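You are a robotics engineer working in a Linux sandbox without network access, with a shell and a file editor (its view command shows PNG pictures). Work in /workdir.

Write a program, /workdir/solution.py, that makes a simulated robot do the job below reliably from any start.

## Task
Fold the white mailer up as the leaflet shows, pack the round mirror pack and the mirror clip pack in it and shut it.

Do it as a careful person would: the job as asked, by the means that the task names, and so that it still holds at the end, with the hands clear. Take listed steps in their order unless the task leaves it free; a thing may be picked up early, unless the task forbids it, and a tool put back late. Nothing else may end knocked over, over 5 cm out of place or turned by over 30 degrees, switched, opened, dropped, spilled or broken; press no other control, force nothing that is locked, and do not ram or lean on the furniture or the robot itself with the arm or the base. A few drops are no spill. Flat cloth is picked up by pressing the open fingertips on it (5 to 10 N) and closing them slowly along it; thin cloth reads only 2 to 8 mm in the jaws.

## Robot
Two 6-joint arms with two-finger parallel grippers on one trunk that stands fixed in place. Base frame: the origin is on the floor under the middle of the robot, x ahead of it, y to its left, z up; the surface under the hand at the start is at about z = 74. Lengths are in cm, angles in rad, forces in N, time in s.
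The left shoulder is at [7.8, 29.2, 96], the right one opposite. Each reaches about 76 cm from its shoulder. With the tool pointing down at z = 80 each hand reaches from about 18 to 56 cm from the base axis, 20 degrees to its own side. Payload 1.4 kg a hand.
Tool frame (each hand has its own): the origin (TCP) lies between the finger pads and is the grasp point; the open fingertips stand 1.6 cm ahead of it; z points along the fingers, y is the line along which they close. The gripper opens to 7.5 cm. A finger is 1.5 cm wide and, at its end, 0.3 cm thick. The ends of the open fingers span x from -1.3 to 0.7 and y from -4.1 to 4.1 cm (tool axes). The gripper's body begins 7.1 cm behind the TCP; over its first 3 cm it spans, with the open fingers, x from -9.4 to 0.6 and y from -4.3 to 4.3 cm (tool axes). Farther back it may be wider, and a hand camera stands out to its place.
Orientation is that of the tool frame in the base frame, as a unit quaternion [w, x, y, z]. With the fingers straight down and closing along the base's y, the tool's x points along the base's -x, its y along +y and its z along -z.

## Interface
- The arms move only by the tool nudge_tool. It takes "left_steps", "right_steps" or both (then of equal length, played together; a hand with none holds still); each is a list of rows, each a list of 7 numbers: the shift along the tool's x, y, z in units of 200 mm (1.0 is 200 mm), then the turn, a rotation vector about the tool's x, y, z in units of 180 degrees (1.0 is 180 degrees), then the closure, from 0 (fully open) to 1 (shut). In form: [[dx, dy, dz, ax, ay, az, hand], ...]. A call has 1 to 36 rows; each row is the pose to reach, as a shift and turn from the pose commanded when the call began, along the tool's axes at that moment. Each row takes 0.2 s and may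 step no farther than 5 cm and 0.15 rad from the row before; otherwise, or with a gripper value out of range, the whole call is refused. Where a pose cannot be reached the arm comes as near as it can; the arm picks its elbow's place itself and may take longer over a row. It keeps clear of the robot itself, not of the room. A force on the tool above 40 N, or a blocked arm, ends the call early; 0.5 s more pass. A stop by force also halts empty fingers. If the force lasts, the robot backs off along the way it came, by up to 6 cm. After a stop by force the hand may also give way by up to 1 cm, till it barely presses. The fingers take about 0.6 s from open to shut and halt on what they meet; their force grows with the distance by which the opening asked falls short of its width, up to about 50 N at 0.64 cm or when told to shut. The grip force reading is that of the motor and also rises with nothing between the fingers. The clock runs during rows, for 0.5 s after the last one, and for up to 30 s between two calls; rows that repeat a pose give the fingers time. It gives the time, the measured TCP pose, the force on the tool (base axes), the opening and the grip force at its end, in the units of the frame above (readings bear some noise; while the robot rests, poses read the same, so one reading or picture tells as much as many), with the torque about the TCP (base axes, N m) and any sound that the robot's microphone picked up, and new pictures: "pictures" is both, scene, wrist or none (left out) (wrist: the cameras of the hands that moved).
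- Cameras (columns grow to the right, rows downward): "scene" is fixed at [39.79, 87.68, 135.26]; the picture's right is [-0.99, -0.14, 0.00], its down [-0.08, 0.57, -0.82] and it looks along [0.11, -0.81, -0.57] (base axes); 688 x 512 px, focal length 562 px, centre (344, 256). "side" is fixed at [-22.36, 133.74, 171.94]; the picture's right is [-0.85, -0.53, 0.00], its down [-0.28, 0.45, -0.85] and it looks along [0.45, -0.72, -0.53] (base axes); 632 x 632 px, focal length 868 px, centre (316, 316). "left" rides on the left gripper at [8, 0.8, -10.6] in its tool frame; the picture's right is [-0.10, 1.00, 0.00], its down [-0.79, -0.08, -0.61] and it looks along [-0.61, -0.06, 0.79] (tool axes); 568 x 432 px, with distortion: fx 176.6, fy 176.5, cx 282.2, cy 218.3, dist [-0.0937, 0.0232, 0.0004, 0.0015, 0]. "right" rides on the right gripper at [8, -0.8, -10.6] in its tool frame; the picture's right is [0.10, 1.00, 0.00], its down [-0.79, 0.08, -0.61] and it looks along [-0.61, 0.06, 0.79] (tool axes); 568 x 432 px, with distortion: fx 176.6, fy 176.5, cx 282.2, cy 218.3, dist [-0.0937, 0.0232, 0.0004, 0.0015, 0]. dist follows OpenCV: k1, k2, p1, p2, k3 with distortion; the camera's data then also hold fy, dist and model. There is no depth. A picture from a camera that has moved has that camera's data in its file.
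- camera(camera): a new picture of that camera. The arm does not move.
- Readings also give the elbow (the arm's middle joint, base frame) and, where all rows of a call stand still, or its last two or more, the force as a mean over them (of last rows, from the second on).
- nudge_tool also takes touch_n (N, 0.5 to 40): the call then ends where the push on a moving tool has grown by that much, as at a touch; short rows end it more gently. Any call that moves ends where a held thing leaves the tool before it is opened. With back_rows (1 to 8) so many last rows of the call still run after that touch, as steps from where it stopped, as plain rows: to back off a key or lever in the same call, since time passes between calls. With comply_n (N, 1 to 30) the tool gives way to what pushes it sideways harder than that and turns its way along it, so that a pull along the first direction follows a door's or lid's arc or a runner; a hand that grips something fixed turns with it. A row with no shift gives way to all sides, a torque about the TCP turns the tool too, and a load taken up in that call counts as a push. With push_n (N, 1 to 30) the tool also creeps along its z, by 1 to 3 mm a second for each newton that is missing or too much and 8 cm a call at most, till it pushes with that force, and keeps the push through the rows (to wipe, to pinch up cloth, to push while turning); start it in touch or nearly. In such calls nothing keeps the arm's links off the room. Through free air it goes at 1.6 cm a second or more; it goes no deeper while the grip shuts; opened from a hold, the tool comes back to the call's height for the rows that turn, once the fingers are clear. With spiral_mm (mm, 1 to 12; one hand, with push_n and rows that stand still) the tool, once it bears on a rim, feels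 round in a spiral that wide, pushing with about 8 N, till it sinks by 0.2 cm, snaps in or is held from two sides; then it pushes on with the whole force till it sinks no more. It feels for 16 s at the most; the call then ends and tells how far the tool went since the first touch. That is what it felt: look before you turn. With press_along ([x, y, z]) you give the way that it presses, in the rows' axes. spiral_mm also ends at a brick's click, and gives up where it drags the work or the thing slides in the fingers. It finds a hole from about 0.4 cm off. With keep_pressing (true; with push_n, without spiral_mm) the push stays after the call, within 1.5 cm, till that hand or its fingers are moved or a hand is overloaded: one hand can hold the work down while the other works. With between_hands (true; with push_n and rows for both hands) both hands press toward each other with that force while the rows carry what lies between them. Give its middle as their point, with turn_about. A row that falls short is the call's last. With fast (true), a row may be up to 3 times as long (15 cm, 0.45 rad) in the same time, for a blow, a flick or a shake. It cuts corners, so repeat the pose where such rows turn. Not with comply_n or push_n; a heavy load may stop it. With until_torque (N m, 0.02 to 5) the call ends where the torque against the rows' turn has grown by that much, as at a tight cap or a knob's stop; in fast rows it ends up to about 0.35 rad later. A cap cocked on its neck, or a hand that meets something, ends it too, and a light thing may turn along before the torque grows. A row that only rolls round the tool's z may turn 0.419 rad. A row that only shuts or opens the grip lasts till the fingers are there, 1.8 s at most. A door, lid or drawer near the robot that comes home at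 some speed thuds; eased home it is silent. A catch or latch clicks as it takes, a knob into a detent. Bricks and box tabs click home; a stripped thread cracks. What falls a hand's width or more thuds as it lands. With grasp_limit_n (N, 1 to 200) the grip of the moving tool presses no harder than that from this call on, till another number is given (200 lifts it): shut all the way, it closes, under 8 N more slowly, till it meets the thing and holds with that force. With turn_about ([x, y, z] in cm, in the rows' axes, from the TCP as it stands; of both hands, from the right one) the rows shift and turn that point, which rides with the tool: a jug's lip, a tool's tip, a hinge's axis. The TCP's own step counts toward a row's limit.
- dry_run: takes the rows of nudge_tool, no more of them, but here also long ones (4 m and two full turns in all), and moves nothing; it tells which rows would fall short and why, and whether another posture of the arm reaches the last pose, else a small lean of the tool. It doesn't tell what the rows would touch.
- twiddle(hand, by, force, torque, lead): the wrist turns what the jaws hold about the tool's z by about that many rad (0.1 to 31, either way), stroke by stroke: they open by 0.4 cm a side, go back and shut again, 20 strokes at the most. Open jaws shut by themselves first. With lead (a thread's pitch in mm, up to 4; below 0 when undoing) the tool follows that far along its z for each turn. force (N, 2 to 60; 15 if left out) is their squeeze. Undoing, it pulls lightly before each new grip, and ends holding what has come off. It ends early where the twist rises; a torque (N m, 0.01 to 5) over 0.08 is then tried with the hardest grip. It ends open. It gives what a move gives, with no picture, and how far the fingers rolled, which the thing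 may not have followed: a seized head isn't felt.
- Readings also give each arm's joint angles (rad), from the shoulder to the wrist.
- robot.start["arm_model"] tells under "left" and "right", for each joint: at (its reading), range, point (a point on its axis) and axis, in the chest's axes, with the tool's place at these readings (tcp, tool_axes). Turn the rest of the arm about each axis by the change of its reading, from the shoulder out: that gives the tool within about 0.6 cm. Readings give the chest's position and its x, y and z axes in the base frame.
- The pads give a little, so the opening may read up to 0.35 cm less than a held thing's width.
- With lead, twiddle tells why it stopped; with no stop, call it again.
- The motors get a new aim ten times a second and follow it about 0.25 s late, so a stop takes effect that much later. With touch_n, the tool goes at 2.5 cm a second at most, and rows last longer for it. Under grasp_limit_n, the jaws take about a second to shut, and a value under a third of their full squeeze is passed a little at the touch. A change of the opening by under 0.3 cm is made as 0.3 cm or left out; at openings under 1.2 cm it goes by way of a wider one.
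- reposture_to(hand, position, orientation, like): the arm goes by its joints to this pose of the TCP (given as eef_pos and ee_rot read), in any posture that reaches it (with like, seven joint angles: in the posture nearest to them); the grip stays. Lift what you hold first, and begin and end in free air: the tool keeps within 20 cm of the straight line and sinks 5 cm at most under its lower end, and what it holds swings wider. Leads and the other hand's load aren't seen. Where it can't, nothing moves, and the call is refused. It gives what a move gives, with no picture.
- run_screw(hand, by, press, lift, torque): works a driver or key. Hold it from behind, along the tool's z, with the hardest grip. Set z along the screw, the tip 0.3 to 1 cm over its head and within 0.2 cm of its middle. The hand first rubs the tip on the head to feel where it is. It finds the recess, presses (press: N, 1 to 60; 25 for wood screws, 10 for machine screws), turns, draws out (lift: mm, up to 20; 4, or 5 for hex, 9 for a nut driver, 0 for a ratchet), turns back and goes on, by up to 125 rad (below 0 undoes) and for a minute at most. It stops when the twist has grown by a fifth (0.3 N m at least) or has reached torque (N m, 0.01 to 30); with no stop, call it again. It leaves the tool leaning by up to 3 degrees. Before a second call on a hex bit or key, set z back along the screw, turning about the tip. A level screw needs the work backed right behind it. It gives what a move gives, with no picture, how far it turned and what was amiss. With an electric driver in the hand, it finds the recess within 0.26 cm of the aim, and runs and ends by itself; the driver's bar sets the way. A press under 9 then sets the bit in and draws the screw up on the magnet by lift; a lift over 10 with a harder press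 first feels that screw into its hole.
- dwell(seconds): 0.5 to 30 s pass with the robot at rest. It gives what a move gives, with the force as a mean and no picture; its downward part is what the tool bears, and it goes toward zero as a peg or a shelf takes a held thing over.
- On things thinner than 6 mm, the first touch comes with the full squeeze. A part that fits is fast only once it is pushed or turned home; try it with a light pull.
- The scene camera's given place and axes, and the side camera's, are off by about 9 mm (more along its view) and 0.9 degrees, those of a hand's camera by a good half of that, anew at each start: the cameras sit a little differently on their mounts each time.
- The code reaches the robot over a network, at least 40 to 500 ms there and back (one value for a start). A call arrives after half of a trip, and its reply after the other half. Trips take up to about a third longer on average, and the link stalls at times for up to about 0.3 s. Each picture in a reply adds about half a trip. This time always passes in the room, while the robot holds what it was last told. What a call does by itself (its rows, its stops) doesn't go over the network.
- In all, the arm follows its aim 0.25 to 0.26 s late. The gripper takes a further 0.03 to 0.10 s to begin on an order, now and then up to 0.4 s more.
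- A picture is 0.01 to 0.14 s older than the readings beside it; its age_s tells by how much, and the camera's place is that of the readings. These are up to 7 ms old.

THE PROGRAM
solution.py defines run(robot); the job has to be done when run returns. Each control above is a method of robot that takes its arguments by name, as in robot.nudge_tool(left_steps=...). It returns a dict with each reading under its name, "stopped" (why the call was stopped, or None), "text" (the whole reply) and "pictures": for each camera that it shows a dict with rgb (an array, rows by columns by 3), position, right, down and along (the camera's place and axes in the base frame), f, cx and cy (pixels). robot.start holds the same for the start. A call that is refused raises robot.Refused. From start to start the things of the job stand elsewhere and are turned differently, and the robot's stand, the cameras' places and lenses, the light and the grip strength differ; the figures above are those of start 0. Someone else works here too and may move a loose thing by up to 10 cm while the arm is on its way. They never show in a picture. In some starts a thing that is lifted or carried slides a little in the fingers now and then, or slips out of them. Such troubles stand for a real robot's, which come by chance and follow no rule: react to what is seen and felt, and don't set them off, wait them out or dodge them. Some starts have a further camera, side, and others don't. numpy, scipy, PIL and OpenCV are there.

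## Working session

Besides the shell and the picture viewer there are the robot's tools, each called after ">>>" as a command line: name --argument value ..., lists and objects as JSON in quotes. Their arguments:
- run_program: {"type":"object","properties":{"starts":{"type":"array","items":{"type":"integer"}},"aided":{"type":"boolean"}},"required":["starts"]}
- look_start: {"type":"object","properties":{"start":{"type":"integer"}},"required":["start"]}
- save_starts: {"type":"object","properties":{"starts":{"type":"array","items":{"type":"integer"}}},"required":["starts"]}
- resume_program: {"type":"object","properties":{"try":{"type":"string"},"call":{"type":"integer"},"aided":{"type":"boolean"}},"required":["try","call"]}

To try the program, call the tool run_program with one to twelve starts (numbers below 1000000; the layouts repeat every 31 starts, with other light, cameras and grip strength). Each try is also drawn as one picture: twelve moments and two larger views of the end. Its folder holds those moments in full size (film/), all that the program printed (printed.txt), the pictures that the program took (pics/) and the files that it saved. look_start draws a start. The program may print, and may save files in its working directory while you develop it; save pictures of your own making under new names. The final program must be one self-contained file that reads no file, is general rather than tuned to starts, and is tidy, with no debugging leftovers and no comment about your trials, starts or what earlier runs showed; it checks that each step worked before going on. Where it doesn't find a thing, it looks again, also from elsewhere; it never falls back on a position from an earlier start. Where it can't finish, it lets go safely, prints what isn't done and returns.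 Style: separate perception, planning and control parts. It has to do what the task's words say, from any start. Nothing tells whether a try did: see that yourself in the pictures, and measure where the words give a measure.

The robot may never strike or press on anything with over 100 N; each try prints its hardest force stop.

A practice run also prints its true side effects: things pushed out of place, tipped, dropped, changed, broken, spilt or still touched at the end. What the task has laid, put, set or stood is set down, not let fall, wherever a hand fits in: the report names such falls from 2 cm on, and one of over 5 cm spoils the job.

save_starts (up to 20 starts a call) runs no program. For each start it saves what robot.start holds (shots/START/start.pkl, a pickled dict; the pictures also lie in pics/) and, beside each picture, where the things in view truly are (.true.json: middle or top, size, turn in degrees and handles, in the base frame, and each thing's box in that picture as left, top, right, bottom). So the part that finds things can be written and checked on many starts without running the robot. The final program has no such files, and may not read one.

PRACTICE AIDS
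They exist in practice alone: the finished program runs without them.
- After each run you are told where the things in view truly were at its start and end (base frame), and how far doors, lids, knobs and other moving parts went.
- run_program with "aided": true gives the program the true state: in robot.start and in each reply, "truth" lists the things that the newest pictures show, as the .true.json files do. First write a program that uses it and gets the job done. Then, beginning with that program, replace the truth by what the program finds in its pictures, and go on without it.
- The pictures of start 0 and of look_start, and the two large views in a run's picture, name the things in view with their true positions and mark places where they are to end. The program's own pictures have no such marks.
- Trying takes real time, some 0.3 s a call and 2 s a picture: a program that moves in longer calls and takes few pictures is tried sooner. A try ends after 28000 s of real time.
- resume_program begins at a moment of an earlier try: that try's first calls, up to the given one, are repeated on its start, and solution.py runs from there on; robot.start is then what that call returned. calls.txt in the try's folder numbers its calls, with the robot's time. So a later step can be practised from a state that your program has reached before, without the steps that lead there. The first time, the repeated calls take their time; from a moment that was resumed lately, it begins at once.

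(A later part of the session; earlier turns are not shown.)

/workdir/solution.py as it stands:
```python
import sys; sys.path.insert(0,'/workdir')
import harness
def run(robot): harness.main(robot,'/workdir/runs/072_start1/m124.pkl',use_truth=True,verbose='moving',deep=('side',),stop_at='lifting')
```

```bash
cd /workdir && cat src/4_*.py
```

```text
# ======================================================================================
# Control
# ======================================================================================

Target = namedtuple('Target', 'pose opening wrench speed rows')
MOST_ROWS, LONGEST_ROW, WIDEST_TURN = 36, 4.9, 0.145


def read_pose(reply, name):
    w, x, y, z = reply[f'{name}_ee_rot']
    return pose(Rotation.from_quat((x, y, z, w)).as_matrix(), reply[f'{name}_eef_pos'])


class Hand:
    """One arm: what it reads, what it was last told, and how to tell it to reach true poses."""

    def __init__(self, name, start):
        self.name = name
        self.command = read_pose(start, name)
        mount = inverse(self.command) @ camera_pose(start['pictures'][name])
        self.arm = Arm(start['arm_model'][name], np.array(start['chest position']), mount)
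        self.trend = np.zeros(6)        # the way each joint last moved
        self.read(start)
        self.target = Target(self.pose, self.opening, np.zeros(6), 0, 0)

    def read(self, reply):
        self.measured, self.opening = read_pose(reply, self.name), reply[f'{self.name}_opening']
        self.q = self.arm.solve(self.measured, np.array(reply[f'{self.name}_joint angles'])[Arm.JOINTS], true=False)[0]

    @property
    def pose(self):
        return self.arm.true_chain(self.q)[0]

    def stay(self):
        self.target = Target(self.pose, self.target.opening, np.zeros(6), 0, 0)

    def commands(self, path):
        """For each target, the pose to ask for: ahead by the joints' friction and by their give."""
        arm, trend, commands = self.arm, self.trend, []
        last_q = arm.solve(self.target.pose, self.q)[0]
        last_give = arm.deflection(last_q, self.target.wrench)
        for target in path:
            q, miss = arm.solve(target.pose, last_q)
            if miss > 0.8:
                raise Trouble(f'a pose is out of the {self.name} arm\'s reach')
            give = arm.deflection(q, target.wrench)
            motion, ease = q - last_q + 0.1 * (give - last_give), 2 / max(target.rows, 1)
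            trend = trend + np.clip(np.where(np.abs(motion) > 0.0003 * ease, np.sign(motion), trend) - trend, -ease, ease)
            aim = q + trend * arm.friction_lag(q) + give - Arm.DRIFT
            commands.append(arm.chain(np.clip(aim, arm.low + 0.01, arm.high - 0.01))[0])
            last_q, last_give = q, give
        return commands, trend

    def row(self, command, opening):
        step = inverse(self.command) @ command
        return [float(v) for v in (*step[:3, 3] / 20, *to_rotvec(step[:3, :3]) / np.pi, np.clip(1 - opening / SPAN, 0, 1))]


def interpolate(routes):
    """Routes of targets, played together, as equally long paths with one target a row."""
    longest = max(map(len, routes))
    routes = [route + route[-1:] * (longest - len(route)) for route in routes]
    paths = [[] for _ in routes]
    for i in range(1, longest):
        count = 1
        for a, b in (route[i - 1:i + 1] for route in routes):
            distance, angle = gap(a.pose, b.pose)
            count = max(count, b.rows, distance / b.speed, angle / min(0.1, 0.08 * b.speed),
                        np.linalg.norm(b.wrench - a.wrench) / (3 * b.speed))
        for path, (a, b) in zip(paths, (route[i - 1:i + 1] for route in routes)):
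            path += [Target(between(a.pose, b.pose, u, TIP), a.opening + u * (b.opening - a.opening),
                            a.wrench + u * (b.wrench - a.wrench), b.speed, b.rows)
                     for u in np.linspace(0, 1, int(np.ceil(count - 1e-6)) + 1)[1:]]
    return paths


class Motion:
    """All talk with the robot."""

    def __init__(self, robot):
        self.robot = robot
        self.hands = {name: Hand(name, robot.start) for name in HANDS}
        self.clicks = 0

    def call(self, tool, **arguments):
        try:
            reply = getattr(self.robot, tool)(**arguments)
        except self.robot.Refused as refusal:
            raise Trouble(f'{tool} was refused: {refusal}') from refusal
        if 'left_eef_pos' in reply:
            for hand in self.hands.values():
                hand.read(reply)
        self.clicks += sum(line.count('click') for line in reply['text'].splitlines() if line.startswith('heard'))
        return reply

    def wait(self, seconds):
        self.call('dwell', seconds=seconds)

    def view(self, name, picture=None):
        picture = picture or self.call('camera', camera=name)['pictures'][name]
        own, other = self.hands[name], self.hands[OTHER[name]]
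        solids = own.arm.solids(own.q, own.opening)[:-1] + other.arm.solids(other.q, other.opening)
        return View(picture, own.arm.camera(own.q), solids)

    def follow(self, routes, hold=1, grip=None):
        """Plays routes of targets (by hand's name); then `hold` rows stand still."""
        hands = [self.hands[name] for name in routes]
        paths = interpolate([[hand.target] + routes[hand.name] for hand in hands])
        commands, trends = zip(*(hand.commands(path) for hand, path in zip(hands, paths)))
        rows, last = [], [hand.command for hand in hands]
        for now, targets in zip(zip(*commands), zip(*paths)):
            parts = np.max([np.divide(gap(a, b), (LONGEST_ROW, WIDEST_TURN)) for a, b in zip(last, now)])
            rows += [[(between(a, b, u, ZERO), target) for a, b, target in zip(last, now, targets)]
                     for u in np.linspace(0, 1, int(parts) + 2)[1:]]
            last = now
        rows += rows[-1:] * hold
        for hand, trend in zip(hands, trends):
            hand.trend = trend
        for first in range(0, len(rows), MOST_ROWS):
            self.play(hands, rows[first:first + MOST_ROWS], {} if grip is None else {'grasp_limit_n': grip})

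    def play(self, hands, rows, options):
        steps = {f'{hand.name}_steps': [hand.row(row[k][0], row[k][1].opening) for row in rows]
                 for k, hand in enumerate(hands)}
        reply = self.call('nudge_tool', **steps, **options)
        for hand, (command, target) in zip(hands, rows[-1]):
            hand.command, hand.target = command, target
        short = [line for line in reply['text'].splitlines() if 'out of reach' in line]
        if reply['stopped'] or short:
            for hand in hands:
                hand.command = hand.measured
                hand.stay()
            raise Trouble((reply['stopped'] or short[0]).split(';')[0])

    def anchor(self, name):
        """Makes sure, in free air, that the robot holds the very command that the hand believes."""
        hand = self.hands[name]
        x, y, z, w = Rotation.from_matrix(hand.command[:3, :3]).as_quat()
        self.call('reposture_to', hand=name, position=hand.command[:3, 3].tolist(),
                  orientation=[float(v) for v in (w, x, y, z)], like=np.insert(hand.q, 2, 0).tolist())


class Work:
    """The hands as seen from a frame on the table; if mirrored, left and right change places."""

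    def __init__(self, motion, frame, mirrored=False):
        self.motion, self.frame, self.wait = motion, frame, motion.wait
        self.flip = np.diag([1, -1 if mirrored else 1, 1, 1.0])
        self.hands = {role: motion.hands[OTHER[role] if mirrored else role] for role in HANDS}

    def local(self, M):
        return self.flip @ inverse(self.frame) @ M @ self.flip

    def tip(self, role, point=TIP):
        return apply(self.local(self.hands[role].pose), point)

    def aim(self, role):
        return self.local(self.hands[role].target.pose)

    def opening(self, role):
        return self.hands[role].opening

    def targets(self, role, route):
        M, opening, targets = self.aim(role), self.hands[role].target.opening, []
        to_base = (self.frame @ self.flip)[:3, :3]
        for w in route:
            M = placing(w.point, (apply(M, w.point) if w.p is None else w.p) + w.shift, M[:3, :3] if w.R is None else w.R)
            opening = opening if w.opening is None else w.opening
            wrench = np.r_[to_base @ w.force, self.flip[1, 1] * to_base @ w.torque]
            targets.append(Target(self.frame @ self.flip @ M @ self.flip, opening, wrench, w.speed, w.rows))
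        return targets

    def reaches(self, role, route):
        hand = self.hands[role]
        return all(hand.arm.reaches(target.pose, hand.q) for target in self.targets(role, route))

    def move(self, left=None, right=None, hold=1, grip=None):
        routes = {self.hands[role].name: self.targets(role, route if isinstance(route, list) else [route])
                  for role, route in zip(HANDS, (left, right)) if route is not None}
        self.motion.follow(routes, hold, grip)


# ---- Skills: each plays its routes and reacts to what the hands feel ----------------------------

def drag(work, mailer, frame, force=7):
    """Both hands press on the card and slide it to a new frame."""
    level, down, change = vec(1, 1, 0), -force * UP, inverse(mailer.frame) @ frame
    grips = [grip for grip in drag_grips(mailer, frame) if all(
        work.reaches(role, [w.but(0, 0, -2), w.but(0, 0, 8), w.but(p=apply(change, w.p) - 2 * UP)]) for role, w in grip.items())]
    if not grips:
        raise GiveUp('the mailer lies out of reach')
    work.move(*(pressing(w.p[:2], w.R, 0.6 * force, 10) for w in grips[0].values()))
    goals, pull, distance = {role: apply(change, work.tip(role)) for role in HANDS}, 0.55, np.inf
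    for _ in range(30):
        rests = {role: (goals[role] - work.tip(role)) * level for role in HANDS}
        distance, before = max(map(np.linalg.norm, rests.values())), distance
        pull = min(1.0, pull + 0.1 * (distance > before - 0.3))
        if distance < 0.5:
            break
        work.move(*(Waypoint(work.tip(role) + rest * min(1.1, 2 / distance), speed=0.8,
                             force=down + pull * force * rest / max(distance, 1)) for role, rest in rests.items()), hold=0)
    work.move(*([Waypoint(work.tip(role), force=down, speed=1)] + letting_up(8) for role in HANDS))


def tow(work, frame):
    """The left hand takes the front wall between its fingers and leads the mailer to a new frame."""
    grip = Waypoint(vec(-6.5, 2.5, 4), leaning(-90, -90, 20))
    if sideways(work.frame):
        work.move(over_the_top()[::-1])
    work.move([grip.but(0, 0, 9, opening=4.1), grip.but(speed=1.5)])
    work.move(Waypoint(opening=0), hold=6, grip=20)
    work = Work(work.motion, frame)
    work.move(grip.but(0, 0, 0.1, speed=1))
    work.move(Waypoint(opening=4.1), hold=2)
    work.move([by(0, 0, 10)] + over_the_top() * sideways(frame))


def lift_flap(work, flap, rest, force=15):
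    """Pinches a flat flap between its hinge and its edge, and levers the edge up."""
    R, down = astride(flap.outward, flap.lean), -force * UP
    x = TIP[0] - np.clip(5 * R[2, 0], -0.7, 0.7)
    middle = vec(x, 0, TIP[2])
    for room in (flap.room, flap.room + 0.35, flap.room + 0.7):
        place = flap.hinge + flap.outward * (flap.length + room - SPAN / 2)
        work.move([Waypoint(place + 9 * UP, R, SPAN, middle)] * int(room == flap.room)
                  + [Waypoint(place + 3 * UP, R, SPAN, middle)])
        aim = place
        for retry in (True, True, False):
            work.move([Waypoint(aim + UP, point=middle, speed=1), Waypoint(aim, point=middle, speed=0.4),
                       Waypoint(force=down, speed=1)])
            error = (work.tip('left', middle) - place) @ flap.outward
            if abs(error) < 0.2 or not retry:
                break
            aim = aim - error * flap.outward
            work.move([Waypoint(speed=1.5), by(0, 0, 1.5, speed=1)])
        work.move(Waypoint(opening=SPAN - (room + error + 0.3), force=down), hold=4, grip=30)
        work.move(Waypoint(opening=4.9, force=down), hold=3, grip=flap.squeeze)
        if work.opening('left') > flap.length - 1:
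            break
        work.move([Waypoint(speed=1.5), by(0, 0, 2, speed=1)])
    else:
        raise Trouble('the fingers did not catch the edge of a flap')
    pivot = fingertip(-R[:, 1] @ flap.outward, work.opening('left'), x)
    work.move(flap_pivot(flap, R, pivot, apply(work.aim('left'), pivot) * (1, 1, 0) + 0.1 * UP, down))
    work.wait(rest)
    work.move([Waypoint(opening=SPAN, force=0.8 * down), Waypoint(speed=1), by(*(2 * flap.outward + 2.6 * UP), speed=1),
               by(*(3 * flap.outward + 5 * UP), R=R)])


def hold_floor(work, spot, R, force):
    work.move(right=pressing(spot, R, force, 10))


def raise_back_wall(work, mailer, top):
    hold_floor(work, (-2, -3), leaning(90, 10, 30), 16)
    work.move(wing_scoop() if mailer['back'] < 10 else wing_approach(mailer))
    work.move(Waypoint(opening=0), hold=8, grip=25)
    if not 0.08 < work.opening('left') < 0.8:
        raise Trouble('the jaws missed the wing')
    work.move(back_wall_overfold(mailer['back'], top))
    work.wait(25)
    work.move(back_wall_return())
    work.move(Waypoint(opening=4.5), hold=3)
    work.move(wing_handle(88, -22, 10, -22, out=7).but(speed=1.5))
    work.move(right=letting_up(10))


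def raise_front_wall(work, mailer, top, force=17):
    def braced(route):
        work.move(route, [Waypoint(force=vec(-0.6 * w.force[0], 0, -force)) for w in route])

    approach, fold, back = front_wall_sweep(mailer['front'], top)
    hold_floor(work, (2, -7.8), leaning(90, 85, 25), force)
    work.move(approach, grip=30)
    braced(fold)
    work.wait(25)
    braced(back)
    work.move(by(-1, 1, 6))
    work.move(right=letting_up(10))


def ease_front_wall(work, angle):
    hold_floor(work, (0, -6.5), leaning(90, 90, 22), 12)
    work.move(front_wall_ease(angle))
    work.move(right=letting_up(10))


def fold_ear(work, mailer, wall, top):
    fold, back = ear_fold(mailer, wall, top)
    hold_floor(work, (0, -5.5), leaning(90, 90, 20), 12)
    work.move(fold)
    work.wait(15)
    work.move(back)
    work.move(right=letting_up(10))


def right_wall(work, mailer, wall):
    """Pushes an ear down on the floor, which sets its wall upright."""
    grip = ear_handle(mailer, wall, mailer[wall])
    work.move([grip.but(-2, 0, 7, opening=3.6), grip.but(-0.5, 0, 3), grip.but(speed=1)])
    work.move(Waypoint(opening=0), hold=6, grip=8)
    work.move(ear_handle(mailer, wall, 92).but(force=-4 * UP, speed=0.4), hold=5)
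    work.move(Waypoint(opening=3.6), hold=3)
    work.move([by(-0.5, 0, 3, speed=1.5), by(-2, 0, 4)])


def roll_side_wall(work, mailer):
    hold_floor(work, (0, -5.5), leaning(90, 90, 20), 14)
    work.move(side_wall_roll(mailer), grip=30)
    # A low, hard pinch brings the tabs over their slots; under a light one the wall can sink into them.
    work.move([Waypoint(vec(-0.3, 10.1, 2.5), over_side_wall(2), 3.4, speed=0.8), Waypoint(vec(-0.3, 10.1, 0.8), speed=0.6)])
    work.move([Waypoint(vec(-0.3, 10.5, 0.8), opening=1.1, rows=8), Waypoint(opening=0, rows=3)], hold=6, grip=45)
    work.move(Waypoint(speed=1), hold=8, grip=7)
    work.move(Waypoint(force=-10 * UP, speed=1), hold=5)
    work.move(Waypoint(force=-10 * UP, speed=1), hold=8, grip=4)
    work.move(Waypoint(speed=1))
    work.move(Waypoint(opening=3), hold=3)
    work.move(Waypoint(vec(0, 10.35, 9.5), speed=1.5))


def press_side_wall(work):
    work.move(Waypoint(vec(0, 10.35, 9.5), over_side_wall(2), 0), hold=8, grip=20)
    work.move([Waypoint(vec(0, 10.45, 7.1), speed=0.5), Waypoint(force=-20 * UP, speed=0.7)])
    work.move([Waypoint(speed=1.5), by(0, 0, 4)])


def close_side_wall(work, mailer):
    roll_side_wall(work, mailer)
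    press_side_wall(work)
    work.move(right=letting_up(10))


def choose_grasp(work, pack, frame):
    """The pack's place, its yaw as the jaws will hold it, and the tool's axes, within the arm's reach."""
    frame, shoulder = work.local(frame), work.local(pose(p=work.hands['left'].arm.points[1]))[:3, 3]
    p = frame[:3, 3]
    beyond = 1.5 * (p - shoulder) * (1, 1, 0) / np.linalg.norm((p - shoulder)[:2])
    for yaw, R in grasp_axes(pack, frame, shoulder):
        if work.reaches('left', [hovering(p + beyond + 5 * UP, R), *reaching_for(p + beyond, R)]):
            return p, yaw, R
    raise GiveUp(f'the {pack.name} lies out of reach')


def grasp_pack(work, pack, p, R):
    work.move(reaching_for(p, R))
    work.move(Waypoint(opening=0), hold=8, grip=25)
    check_hold(work, pack)


def check_hold(work, pack):
    if abs(work.opening('left') - pack.size[1]) > 0.6:
        raise Trouble(f'the {pack.name} is not in the jaws')


def carry_pack(work, pack, p, R, height):
    """Lifts the held pack so high, sets it down at p and lets go."""
    work.move([by(0, 0, 1.5, speed=1), by(0, 0, height - 1.5, speed=2)])
    check_hold(work, pack)
    work.move(Waypoint(p + (1.1 + height) * UP, R, point=GRASP_POINT, speed=2))
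    check_hold(work, pack)
    work.move(setting_down(p, R))
    work.move(Waypoint(opening=min(SPAN, pack.size[1] + 1.2)), hold=3)
    work.move(by(0, 0, max(height, 7), speed=2))


def hold_tray(work):
    hold_floor(work, (-3.4, -4), leaning(90, 72, 25), 16)


def crease_by_handle(work, routes, squeeze, rest):
    approach, fold, back = routes
    hold_tray(work)
    work.move(approach)
    work.move(Waypoint(opening=1.9, speed=1))
    work.move(Waypoint(opening=0), hold=6, grip=squeeze)
    if not 0.08 < work.opening('left') < 1.0:
        raise Trouble('the jaws missed the flap')
    work.move(fold)
    work.wait(rest)
    work.move(back)
    work.move(Waypoint(opening=3.5), hold=2)
    work.move(by(*(-7 * work.aim('left')[:3, 2])))
    work.move(right=letting_up(10))


def flatten_wing(work, mailer, top):
    fold, back = wing_flatten(mailer, top)
    hold_tray(work)
    work.move(fold, grip=20)
    work.wait(15)
    work.move(back)
    work.move(right=letting_up(10))


def lower_lid(work, mailer, depth):
    """The left hand swings the lid over from behind until it stays leaning forward."""
    start, stop = rise_of(mailer), wall_stop('front', -9.8)
    first = lid_push(start, start + 10)
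    work.move([first.but(4, 0, 3, speed=3), first])
    work.move(right=[stop.but(-5, 0, 4, speed=3), stop.but(-1.5, 0, 0, speed=3), stop])
    work.move([lid_push(start, rise) for rise in np.linspace(start, 60, 6)])
    work.move(right=by(-10, 0, 3))
    work.move([lid_push(start, rise) for rise in np.linspace(55, depth, 2)])
    work.wait(3)
    work.move([lid_push(start, rise, 0) for rise in (58, 70, 80)] + [Waypoint(vec(12, 0, 13), from_behind(45))])


class TuckGuide:
    """The right hand leads the lid's front corner, while the left one backs up the box."""

    def __init__(self, work):
        self.work, self.stop, self.extra = work, wall_stop('back', 12), ZERO

    def begin(self, mailer):
        corner = lid_corner(rise_of(mailer), mailer['tuck'])
        self.work.move([self.stop.but(3, 0, 1, speed=3), self.stop])
        self.work.move(right=[Waypoint(vec(-16, 0, 22), pointing(0, 70), SPAN), corner.but(0, 0, 3, speed=3),
                              corner.but(0, 0, 0.5)], grip=40)

    def brace(self, *route):
        counters = [-max(w.force[0] - 0.5, 0) * EX for w in route]
        self.work.move([self.stop.pushing(force, 0.05) for force in counters], list(route))

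    def lead(self, rise, tuck):
        corner = lid_corner(rise, tuck)
        corner = corner.but(*(0.1 * self.extra), force=corner.force + self.extra)
        self.brace(corner)
        behind = corner.p - self.work.tip('right', corner.point) + (self.work.tip('left') - self.stop.p) * EX
        self.extra = self.extra + np.clip(1.5 * behind * (1, 0, 1), -1.2, 1.2)

    def press_home(self):
        shut = lid_corner(0, 90, 15, 60)
        self.brace(lid_corner(20, 100, 15, 55), lid_corner(10, 90, 15, 58), shut, shut.but(force=-14 * UP))
        self.work.wait(25)

    def leave(self):
        self.work.move([Waypoint(), by(5, 0, 5)], [Waypoint(speed=1), by(0, 0, 6)])


def shut_lid(work, mailer, tuck_is_in):
    guide = TuckGuide(work)
    guide.begin(mailer)
    for rise, tuck in ((54, 58), (44, 62), (37, 72), (36, 86), (36, 100), (36, 112), (36, 114)):
        guide.lead(rise, tuck)
        tuck_is_in()
    for rise, tuck in ((28, 114), (21, 110)):
        guide.lead(rise, tuck)
        tuck_is_in()
    guide.press_home()
    guide.leave()
```

```bash
cd /workdir && cat src/5_*.py; cat harness.py; cat res.sh lg.sh build.sh
```

```text
# ======================================================================================
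# The job
# ======================================================================================

# A skill gets the hands, the mailer as its side sees it and the number of earlier tries.
# The outcome gives the angles at which the creases are expected to come to rest.
Step = namedtuple('Step', 'name station side skill outcome')
MOST_TRIES = 4


def is_closed(mailer):
    """Whether the left side wall stands, with its inner wall rolled down."""
    return mailer['left outer'] > 78 and mailer['left top'] + mailer['left inner'] > 160


def wall_steps(mailer, edge):
    """The front and the back wall can be overfolded only while their ears stand out."""
    if mailer['back'] < 10 and mailer['left wing'] < 11:
        yield Step('lifting a wing', 'back', 'left', lambda w, m, n: lift_flap(w, WING_FLAP, 3 + 5 * n), {'left wing': 16})
    if mailer['back'] < 74:
        yield Step('raising the back wall', 'back', 'left', lambda w, m, n: raise_back_wall(w, m, 158),
                   {'back': 83, 'lid': -27, 'left wing': 15, 'left back ear': -41, 'right back ear': -41})
    if mailer['front'] < 7 and not front_overhangs(edge):
        yield Step('lifting the front wall', 'front', 'left', lambda w, m, n: lift_flap(w, FRONT_FLAP, 10 + 5 * n), {'front': 11})
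    if mailer['front'] < 76:
        yield Step('raising the front wall', 'front' if front_overhangs(edge) else 'sweep', 'left',
                   lambda w, m, n: raise_front_wall(w, m, 158), {'front': 90, 'left front ear': -42, 'right front ear': -42})
    if mailer['front'] > 89:
        yield Step('easing the front wall', 'tray', 'left', lambda w, m, n: ease_front_wall(w, 79 - 3 * n), {'front': 84})


def tray_steps(mailer, edge, tries):
    """The steps still needed to make a tray of the blank, in the leaflet's order."""
    open_sides = [side for side in HANDS if not is_closed(mailer.for_side(side))]
    if max(mailer[name] for name in CREASES if name.endswith('ear')) < 40:
        yield from wall_steps(mailer, edge)
    for side in open_sides:
        for wall in ('front', 'back'):
            if mailer[f'{side} {wall} ear'] < 72:
                yield Step(f'folding the {side} {wall} ear', 'tray', side,
                           lambda w, m, n, wall=wall: fold_ear(w, m, wall, 135 + 4 * n), {f'left {wall} ear': 84})
    for side in open_sides:
        if sum(mailer[f'{side} {panel}'] for panel in ('outer', 'top', 'inner')) < 8:
            yield Step(f'lifting the {side} wall', 'tray', side, lambda w, m, n: lift_flap(w, INNER_FLAP, 5 + 5 * n),
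                       {'left inner': 13})
        for wall in ('back', 'front'):
            if mailer[wall] < 83 and tries[f'righting the {wall} wall'] <= tries[f'closing the {side} wall']:
                yield Step(f'righting the {wall} wall', 'tray', side, lambda w, m, n, wall=wall: right_wall(w, m, wall), {wall: 88})
        yield Step(f'closing the {side} wall', 'tray', side, lambda w, m, n: close_side_wall(w, m),
                   {'front': 89, 'back': 89, **{f'left {panel}': 90 for panel in ('outer', 'top', 'inner', 'front ear', 'back ear')}})


def lid_steps(mailer, tuck_is_in):
    """The steps still needed to shut the packed tray."""
    if rise_of(mailer) < 6:
        return
    for side in HANDS:
        if mailer[f'{side} wing'] < 42:
            yield Step(f'creasing the {side} wing', 'lid flaps', side,
                       lambda w, m, n: crease_by_handle(w, wing_crease(m), 12, 4), {'left wing': 57, 'lid': -20})
        if mailer[f'{side} wing'] < 88:
            yield Step(f'folding the {side} wing', 'lid flaps', side,
                       lambda w, m, n: flatten_wing(w, m, 172 + 2 * n), {'left wing': 97, 'lid': -17})
    if mailer['tuck'] < 42:
        yield Step('creasing the tuck flap', 'tuck', 'left',
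                   lambda w, m, n: crease_by_handle(w, tuck_crease(m, 92), 40, 20), {'tuck': 54})
    if rise_of(mailer) > 82:
        yield Step('lowering the lid', 'shut', 'left', lambda w, m, n: lower_lid(w, m, 47 - 6 * n), {'lid': 16, 'back': 91})
    yield Step('shutting the lid', 'shut', 'left', lambda w, m, n: shut_lid(w, m, tuck_is_in),
               {'lid': 91, 'back': 91, 'tuck': 89})


class Job:
    def __init__(self, robot):
        self.motion = Motion(robot)
        self.first_views = [self.motion.view(name, robot.start['pictures'][name]) for name in HANDS]
        self.table, self.edge, self.mailer = TABLE, 0, None
        self.packs = {}                 # where each pack was last seen
        self.tries = Counter()
        self.stages = [('finding the mailer', self.survey), ('making room', self.make_room),
                       ('folding the tray', self.fold_tray), ('packing', self.pack), ('shutting the lid', self.shut)]

    def run(self):
        try:
            while self.stages:
                self.stages[0][1]()
                self.stages.pop(0)
            print('The mailer is folded, packed and shut.')
        except (GiveUp, Trouble) as reason:
            print(f'Gave up ({reason}). Not done: {", ".join(name for name, _ in self.stages)}.')
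            self.back_out()

    # ---- Moving about and looking ----------------------------------------------------------

    def on_table(self, side='left'):
        return Work(self.motion, planar(0, 0, 0, self.table), side == 'right')

    def at_mailer(self, side='left'):
        return Work(self.motion, self.mailer.frame, side == 'right')

    def stand_by(self):
        x, y = np.clip(self.mailer.frame[:2, 3], (34, -8), (44, 8))
        work = Work(self.motion, planar(x, y, 0, self.table))
        work.move(STANDBY, STANDBY.but(0, -2 * STANDBY.p[1], 0), hold=2)

    def back_out(self):
        """Lets go of the card, draws the hands straight back and lifts them."""
        for name, hand in self.motion.hands.items():
            work = self.on_table(name)
            hand.stay()
            try:
                work.move(Waypoint(opening=max(hand.opening, 3) if hand.opening > 0.1 else 0), hold=3)
                if work.tip('left')[2] < 15 or work.aim('left')[2, 2] > -0.7:
                    work.move(by(*(-7 * work.aim('left')[:3, 2]), speed=1.5))
                work.move(by(0, 0, max(0.1, 15 - work.tip('left')[2])))
                self.motion.anchor(name)
            except Trouble as trouble:
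                print(f'The {name} hand could not back out: {trouble}')

    def attempt(self, name, action):
        """Runs an action, counts the try, and backs out of it if it goes wrong."""
        if self.tries[name] >= MOST_TRIES:
            raise GiveUp(f'{name} failed {MOST_TRIES} times')
        self.tries[name] += 1
        try:
            action()
        except Trouble as trouble:
            print(f'Trouble with {name}: {trouble}')
            self.back_out()

    def look(self, outcome=None):
        self.stand_by()
        self.observe([self.motion.view(name) for name in HANDS], outcome or {})

    def observe(self, views, outcome):
        self.mailer = track(views, self.mailer, outcome)

    # ---- Finding the mailer --------------------------------------------------------------------

    def survey(self):
        views = self.first_views
        for _ in range(3):
            self.on_table().move(ASIDE, ASIDE.but(0, -2 * ASIDE.p[1], 0))
            blank = guess_blank(views)
            if blank is not None:
                self.mailer, misfit = calibrate({name: hand.arm for name, hand in self.motion.hands.items()},
                                                self.calibration_tour(blank), blank)
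                if misfit < 2:
                    self.table = self.mailer.frame[2, 3]
                    self.edge = find_table_edge([view for view in views if locate_camera(view, self.mailer)], self.mailer)
                    return
            self.on_table().move(STANDBY.but(36, -6, 6), STANDBY.but(36, -34, 6))
            views = [self.motion.view(name) for name in HANDS]
        raise GiveUp('the flat mailer was not found')

    def calibration_tour(self, blank):
        """Each hand looks at the flat blank from several poses."""
        sightings = []
        centre = planar(*np.clip(blank.frame[:2, 3], (36, -2), (39, 5)), 0, self.table)
        for name, hand in self.motion.hands.items():
            work = Work(self.motion, centre, name == 'right')
            for waypoint in CALIBRATION_TOUR:
                if work.reaches('left', [waypoint]):
                    work.move(waypoint, hold=3)
                    camera = sight_blank(self.motion.view(name), blank)
                    if camera is not None:
                        sightings.append((name, hand.q, camera))
            self.on_table(name).move(ASIDE)
        return sightings

    # ---- The packs -----------------------------------------------------------------------------

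    def side_for(self, pack):
        y = self.packs[pack][1, 3]
        return 'left' if y > 8 else 'right' if y < -8 else pack.hand

    def see_pack(self, pack, views):
        sighting = find_pack(views, pack, self.mailer)
        if sighting is not None:
            self.packs[pack] = sighting.frame
        return sighting is not None

    def search_pack(self, pack):
        for side in (pack.hand, OTHER[pack.hand]):
            for waypoint in SEARCH_TOUR:
                self.on_table(side).move(waypoint, hold=2)
                found = self.see_pack(pack, [self.motion.view(side)])
                if found:
                    break
            self.on_table(side).move(ASIDE)
            if found:
                return
        raise GiveUp(f'the {pack.name} was not found')

    def take(self, pack):
        """Hovers over a pack until it is seen where it was expected, and grasps it.

        Gives the side, the pack's yaw as the jaws hold it and the tool's axes, as that side sees them."""
        for _ in range(4):
            side = self.side_for(pack)
            work, before = self.on_table(side), self.packs[pack]
            p, yaw, R = choose_grasp(work, pack, before)
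            work.move([hovering(p, R).but(0, 0, 5), hovering(p, R)], hold=2)
            if not self.see_pack(pack, [self.motion.view(side)]):
                work.move(by(0, 0, 6))
                self.search_pack(pack)
            elif gap(before, self.packs[pack])[0] < 1.5:
                p, yaw, R = choose_grasp(work, pack, self.packs[pack])
                work.move(hovering(p, R))
                grasp_pack(work, pack, p, R)
                return side, yaw, R
        raise Trouble(f'the {pack.name} keeps moving')

    def carry(self, pack, goal, height):
        """Brings a pack to a frame and looks at it there."""
        side, yaw, R = self.take(pack)
        work = self.on_table(side)
        seat = work.local(goal)
        carry_pack(work, pack, seat[:3, 3], turn(UP, wrap(heading_of(seat) + 70, 180) - 70 - yaw) @ R, height)
        self.packs[pack] = goal
        seen = self.see_pack(pack, [self.motion.view(side)])
        work.move([by(0, 0, 5), ASIDE])
        if not seen:
            self.search_pack(pack)

    def park(self, pack, taken):
        side = self.side_for(pack)
        self.on_table(side).move(ASIDE, hold=2)
        ground = free_ground([self.motion.view(side)], self.table, self.edge)
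        spot = parking_spot(ground, taken, self.packs[pack][:2, 3], self.motion.hands[side].arm.points[1])
        if spot is None:
            raise GiveUp(f'there is no free place for the {pack.name}')
        self.carry(pack, planar(*spot, -20 * SIGN[side], self.table), 2)

    def make_room(self):
        """Moves the packs out of the area in which the mailer will be folded."""
        stations = plan_stations(self.edge)
        taken = work_area([self.mailer.frame] + [stations[name].frame(self.table) for name in ('back', 'front', 'tray')])
        wider = cv2.dilate(taken.astype(np.uint8), np.ones((7, 7), np.uint8)) > 0
        for pack in PACKS:
            self.search_pack(pack)
            while taken[cell_of(self.packs[pack][:2, 3])]:
                self.attempt(f'moving the {pack.name} aside', lambda: self.park(pack, wider))

    def pack(self):
        for pack in PACKS:
            self.search_pack(pack)
            while not is_packed(pack, self.packs[pack], self.mailer):
                self.look()
                self.bring_to('tray')
                self.on_table(OTHER[self.side_for(pack)]).move(ASIDE)
                seat = self.mailer.frame @ planar(*PACK_SEATS[pack.name], 90, CARD)
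                self.attempt(f'packing the {pack.name}', lambda: self.carry(pack, seat, 10))

    # ---- The mailer ----------------------------------------------------------------------------

    def bring_to(self, name):
        station = plan_stations(self.edge)[name]
        frame = station.frame(self.table)
        while not station.holds(self.mailer):
            if self.mailer['front'] > 60:
                self.on_table('right').move(ASIDE)
                self.attempt(f'moving the mailer for {name}', lambda: tow(self.at_mailer(), frame))
            else:
                self.attempt(f'moving the mailer for {name}', lambda: drag(self.at_mailer(), self.mailer, frame))
            self.mailer = Mailer(frame, self.mailer.angles)
            self.look()
        self.tries[f'moving the mailer for {name}'] = 0

    def work_through(self, steps):
        """Does the first step that the mailer's state calls for and looks again, until none is left."""
        self.look()
        while (step := next(steps(), None)) is not None:
            self.bring_to(step.station)
            again = self.tries[step.name]
            self.attempt(step.name, lambda: step.skill(self.at_mailer(step.side), self.mailer.for_side(step.side), again))
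            self.look(for_side(step.outcome, step.side))

    def fold_tray(self):
        self.work_through(lambda: tray_steps(self.mailer, self.edge, self.tries))

    def tuck_is_in(self):
        return True

    def shut(self):
        self.work_through(lambda: lid_steps(self.mailer, self.tuck_is_in))


def run(robot):
    Job(robot).run()
"""dev harness: logs, truth override, dataset, resume"""
import sys; sys.path.insert(0,'/workdir')
import mailer as M
from mailer import *
import pickle,time,traceback,builtins
NAMES={'front wall':'front','back wall':'back','lid':'lid','tuck flap':'tuck'}
for s_ in HANDS:
    for a,b in (('front ear','front ear'),('back ear','back ear'),('lid wing','wing'),('outer wall','outer'),('wall top','top'),('inner wall','inner')): NAMES[f'{s_} {a}']=f'{s_} {b}'
PIV={'left outer':(0,10.83),'right outer':(0,-10.83),'front':(-6.65,0),'back':(6.65,0)}
SH={c:''.join(w[0] for w in c.split()) for c in CREASES}; SH.update({'left top':'lt','right top':'rt','tuck':'tk'})
def show(m,fresh=CREASES): return '(%.1f %.1f %.1f) '%(*m.frame[:2,3],heading_of(m.frame))+' '.join(f'{SH[c]}{"=" if c in fresh else "~"}{m[c]:.0f}' for c in CREASES if abs(m[c])>1.5 and not (c[-3:] in('ear','top','ter','ner') and 86<m[c]<94))
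class Rec:
    def __init__(s,robot): s.robot=robot; s.start=robot.start; s.Refused=robot.Refused; s.n=0; s.truth={}; s.pics={}; s.last=robot.start; s.seen(robot.start); s.f=open('log.txt','w')
    def log(s,*a):
        np.set_printoptions(precision=2,suppress=True,linewidth=200); s.f.write(f'[{s.n} {s.last["t"]:.0f}] '+' '.join(map(str,a))+'\n'); s.f.flush()
    def seen(s,r):
        for x in r.get('truth') or []: s.truth[NAMES.get(x['name'].replace('white mailer ',''),x['name'])]=x
        s.pics.update(r.get('pictures') or {})
    def __getattr__(s,k):
        if k.startswith('__'): raise AttributeError(k)
        def f(**a):
            s.n+=1
            try: r=getattr(s.robot,k)(**a)
            except s.Refused as e: s.log('REFUSED',k,e); raise
            if 't' in r and 'left_eef_pos' in r: s.last=r
            s.seen(r)
            for l in r['text'].splitlines():
                if l.startswith('heard') or 'reach' in l or 'left the' in l: s.log('  !',l[:200])
            if r.get('stopped'): s.log('  STOP',r['stopped'][:200])
            return r
        return f
class Dev(Job):
    use_truth=False; stop_at=None; verbose=None; deep=None; current=''; steps=999; cams=('side','scene')
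    def __init__(s,robot,state=None,**opt):
        s.rec=Rec(robot); s.aided=bool(robot.start.get('truth')); s.true=None; s.k=0; s.__dict__.update(opt); M.print=lambda *a:(s.rec.log('PRINT',*a),builtins.print(*a))
        if state is None: super().__init__(s.rec)
        else:
            d=pickle.load(open(state,'rb')); s.motion=Motion.__new__(Motion); s.motion.__dict__.update(d.pop('motion')); s.motion.robot=s.rec; s.rec.n=d.pop('n'); st=d.pop('stages'); s.__dict__.update(d); s.stages=[(a,getattr(s,b)) for a,b in st]
        s.log=s.rec.log
    def mark(s,tag=''):
        d={k:v for k,v in s.__dict__.items() if k not in('rec','log','first_views','motion','stages','use_truth','stop_at','verbose','deep','steps','aided','cams')}; d['motion']={k:v for k,v in s.motion.__dict__.items() if k!='robot'}
        d['stages']=[(a,b.__name__) for a,b in s.stages]; d['n']=s.rec.n; pickle.dump(d,open(f'm{s.rec.n}.pkl','wb'))
    def truth(s,cams=None,outcome={}):
        if not s.aided: return None
        for c in (s.cams if cams is None else cams):
            if c in s.rec.start['pictures'] or c=='scene' or s.__dict__.get('has_side'): s.rec.camera(camera=c)
        t=s.rec.truth; m=t.get('white mailer'); old=s.true
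        if m is None: return old
        A=[(0,0)]+[v for k,v in PIV.items() if k in t]; P=[m['centre'][:2]]+[t[k]['pivot'][:2] for k in PIV if k in t]; a=np.radians(m['yaw']+90); A=np.array(A); P=np.array(P)
        if len(A)>2: a0=A-A.mean(0); p0=P-P.mean(0); a=np.arctan2((a0[:,0]*p0[:,1]-a0[:,1]*p0[:,0]).sum(),(a0*p0).sum())
        a=np.degrees(a); c=P.mean(0)-turn(UP,a)[:2,:2]@A.mean(0); ang={c_:(t[c_]['now'] if c_ in t else outcome.get(c_,old[c_] if old else 0.)) for c_ in CREASES}
        fresh=[c_ for c_ in CREASES if c_ in t]; Rm=turn(UP,a)
        def slope(k): v=Rm.T@np.array(t[k]['axis'])*SIGN[k.split()[0]]; return v
        for wall,sg in (('front',-1),('back',1)):
            ks=[k for k in (f'left {wall} ear',f'right {wall} ear') if k in t]
            if wall not in t and ks: v=slope(ks[0]); ang[wall]=np.degrees(np.arctan2(sg*v[2],v[0])); fresh.append(wall)
        ks=[k for k in ('left wing','right wing') if k in t]
        if 'lid' not in t and ks: v=slope(ks[0]); ang['lid']=wrap(np.degrees(np.arctan2(v[2],v[0]))-ang['back']); fresh.append('lid')
        s.true=Mailer(s.__dict__.get('C',np.eye(4))@planar(*c,a,74),ang); s.tilt=m['tilt']; s.fresh=fresh; return s.true
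    def record(s,kind,views,**extra):
        s.k+=1; V=[dict(picture={**v.picture,'rgb':cv2.imencode('.png',v.picture['rgb'])[1]},camera=v.camera.copy(),solids=v.solids) for v in views]
        pickle.dump(dict(kind=kind,views=V,true=s.true,fresh=getattr(s,'fresh',[]),mailer=s.mailer,**extra),open(f'{kind}{s.rec.n:04d}.pkl','wb'))
    def survey(s):
        s.has_side='side' in s.rec.start['pictures']; t0=time.time(); super().survey(); s.rec.truth={}; t=s.truth(); s.C=s.mailer.frame@inverse(t.frame) if t else np.eye(4); s.log('SURVEY',show(s.mailer),'z %.2f edge %.1f'%(s.table,s.edge),'true',t and show(t),'%.0fs'%(time.time()-t0)); s.mark()
    def observe(s,views,outcome):
        t=s.truth(outcome=outcome); s.record('look',views,outcome=outcome); before=s.mailer; t0=time.time()
        if s.use_truth: s.mailer=Mailer(t.frame,dict(t.angles))
        else:
            super().observe(views,outcome); s.log('  saw ',show(s.mailer),'%.1fs'%(time.time()-t0))
        if t: s.log('  true',show(t,s.fresh),'TILT %d'%s.tilt if s.tilt else '')
        s.mark()
    def look(s,*a,**k): s.rec.truth={}; super().look(*a,**k)
    def attempt(s,name,action):
        if s.stop_at and s.stop_at in name: raise SystemExit
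        s.steps-=1; s.current=name
        if s.steps<0: raise SystemExit
        s.log('==',name,s.tries[name] or ''); return super().attempt(name,action)
    def see_pack(s,pack,views):
        s.record('pack',views,pack=pack,truth=s.rec.truth.get(pack.name)); r=super().see_pack(pack,views); t=s.rec.truth.get(pack.name)
        s.log('  pack',pack.name[:6],*((s.packs[pack][:3,3],round(heading_of(s.packs[pack])%180)) if r else ('NOT SEEN',)),*(('true',apply(s.C,t['centre']),t['yaw']%180,t['tilt']) if t else ())); return r
    def tuck_is_in(s):
        s.rec.truth={}; V=[s.motion.view(h) for h in HANDS]; t=s.truth(); s.record('tuck',V); s.log('   tuck',t and (round(rise_of(t)),round(t['tuck']))); return super().tuck_is_in()
_init=View.__init__
def init(s,picture,camera,solids): _init(s,picture,camera,solids); s.picture=picture; s.solids=solids
View.__init__=init
_cal=M.calibrate
def cal(arms,sightings,blank):
    r=_cal(arms,sightings,blank); M.print('calibration',len(sightings),'misfit %.2f'%r[1]); return r
M.calibrate=cal
_move=Work.move
def move(s,left=None,right=None,hold=1,grip=None):
    try: _move(s,left,right,hold,grip)
    finally:
        j=JOB[0] if JOB else None
        if j and j.verbose and j.verbose in j.current:
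            o=[]
            for role,r in zip(HANDS,(left,right)):
                if r is not None:
                    h=s.hands[role]; F=(s.flip@inverse(s.frame))[:3,:3]@np.array(j.rec.last[h.name+'_wrist_force']); tip=s.tip(role); rot=np.degrees(to_rotvec(s.local(h.pose)[:3,:3]@s.aim(role)[:3,:3].T))
                    o+=[role[0],tip.round(1),'err',(tip-apply(s.aim(role),TIP)).round(1),'rot',rot.round(),'F',F.round(),'o',h.opening]
            if j.deep:
                keep=j.true; j.rec.truth={}; t=j.truth(j.deep); o+=['\n        ',show(t,j.fresh)]
            j.log('    .',*o)
Work.move=move; JOB=[]
def load(path):
    d=pickle.load(open(path,'rb')); d['V']=lambda: [View({**v['picture'],'rgb':cv2.imdecode(v['picture']['rgb'],1)},v['camera'].copy(),v['solids']) for v in d['views']]; return d
def main(robot,state=None,**opt):
    j=Dev(robot,state,**opt); JOB.append(j)
    try: j.run()
    except SystemExit: pass
    except Exception: j.log(traceback.format_exc()); raise
    j.log('END')
#!/bin/bash
# res.sh run call "options"
cat > /workdir/solution.py <<F
import sys; sys.path.insert(0,'/workdir')
import harness
def run(robot): harness.main(robot,$( [ "$1" = 0 ] && echo None || echo "'$(ls /workdir/runs/$1*/m$2.pkl)'" ),$3)
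F
#!/bin/bash
# lg.sh [n-th last run] [width] 
d=$(ls -d /workdir/runs/* | tail -${1:-1} | head -1); echo $d; cat $d/log.txt | cut -c1-${2:-200}
#!/bin/bash
cd /workdir; cat src/[1-9]_*.py > mailer.py
```

```bash
cd /workdir && ./build.sh && ./res.sh 0 0 "use_truth=True" && cat solution.py
```

```text
import sys; sys.path.insert(0,'/workdir')
import harness
def run(robot): harness.main(robot,None,use_truth=True)
```

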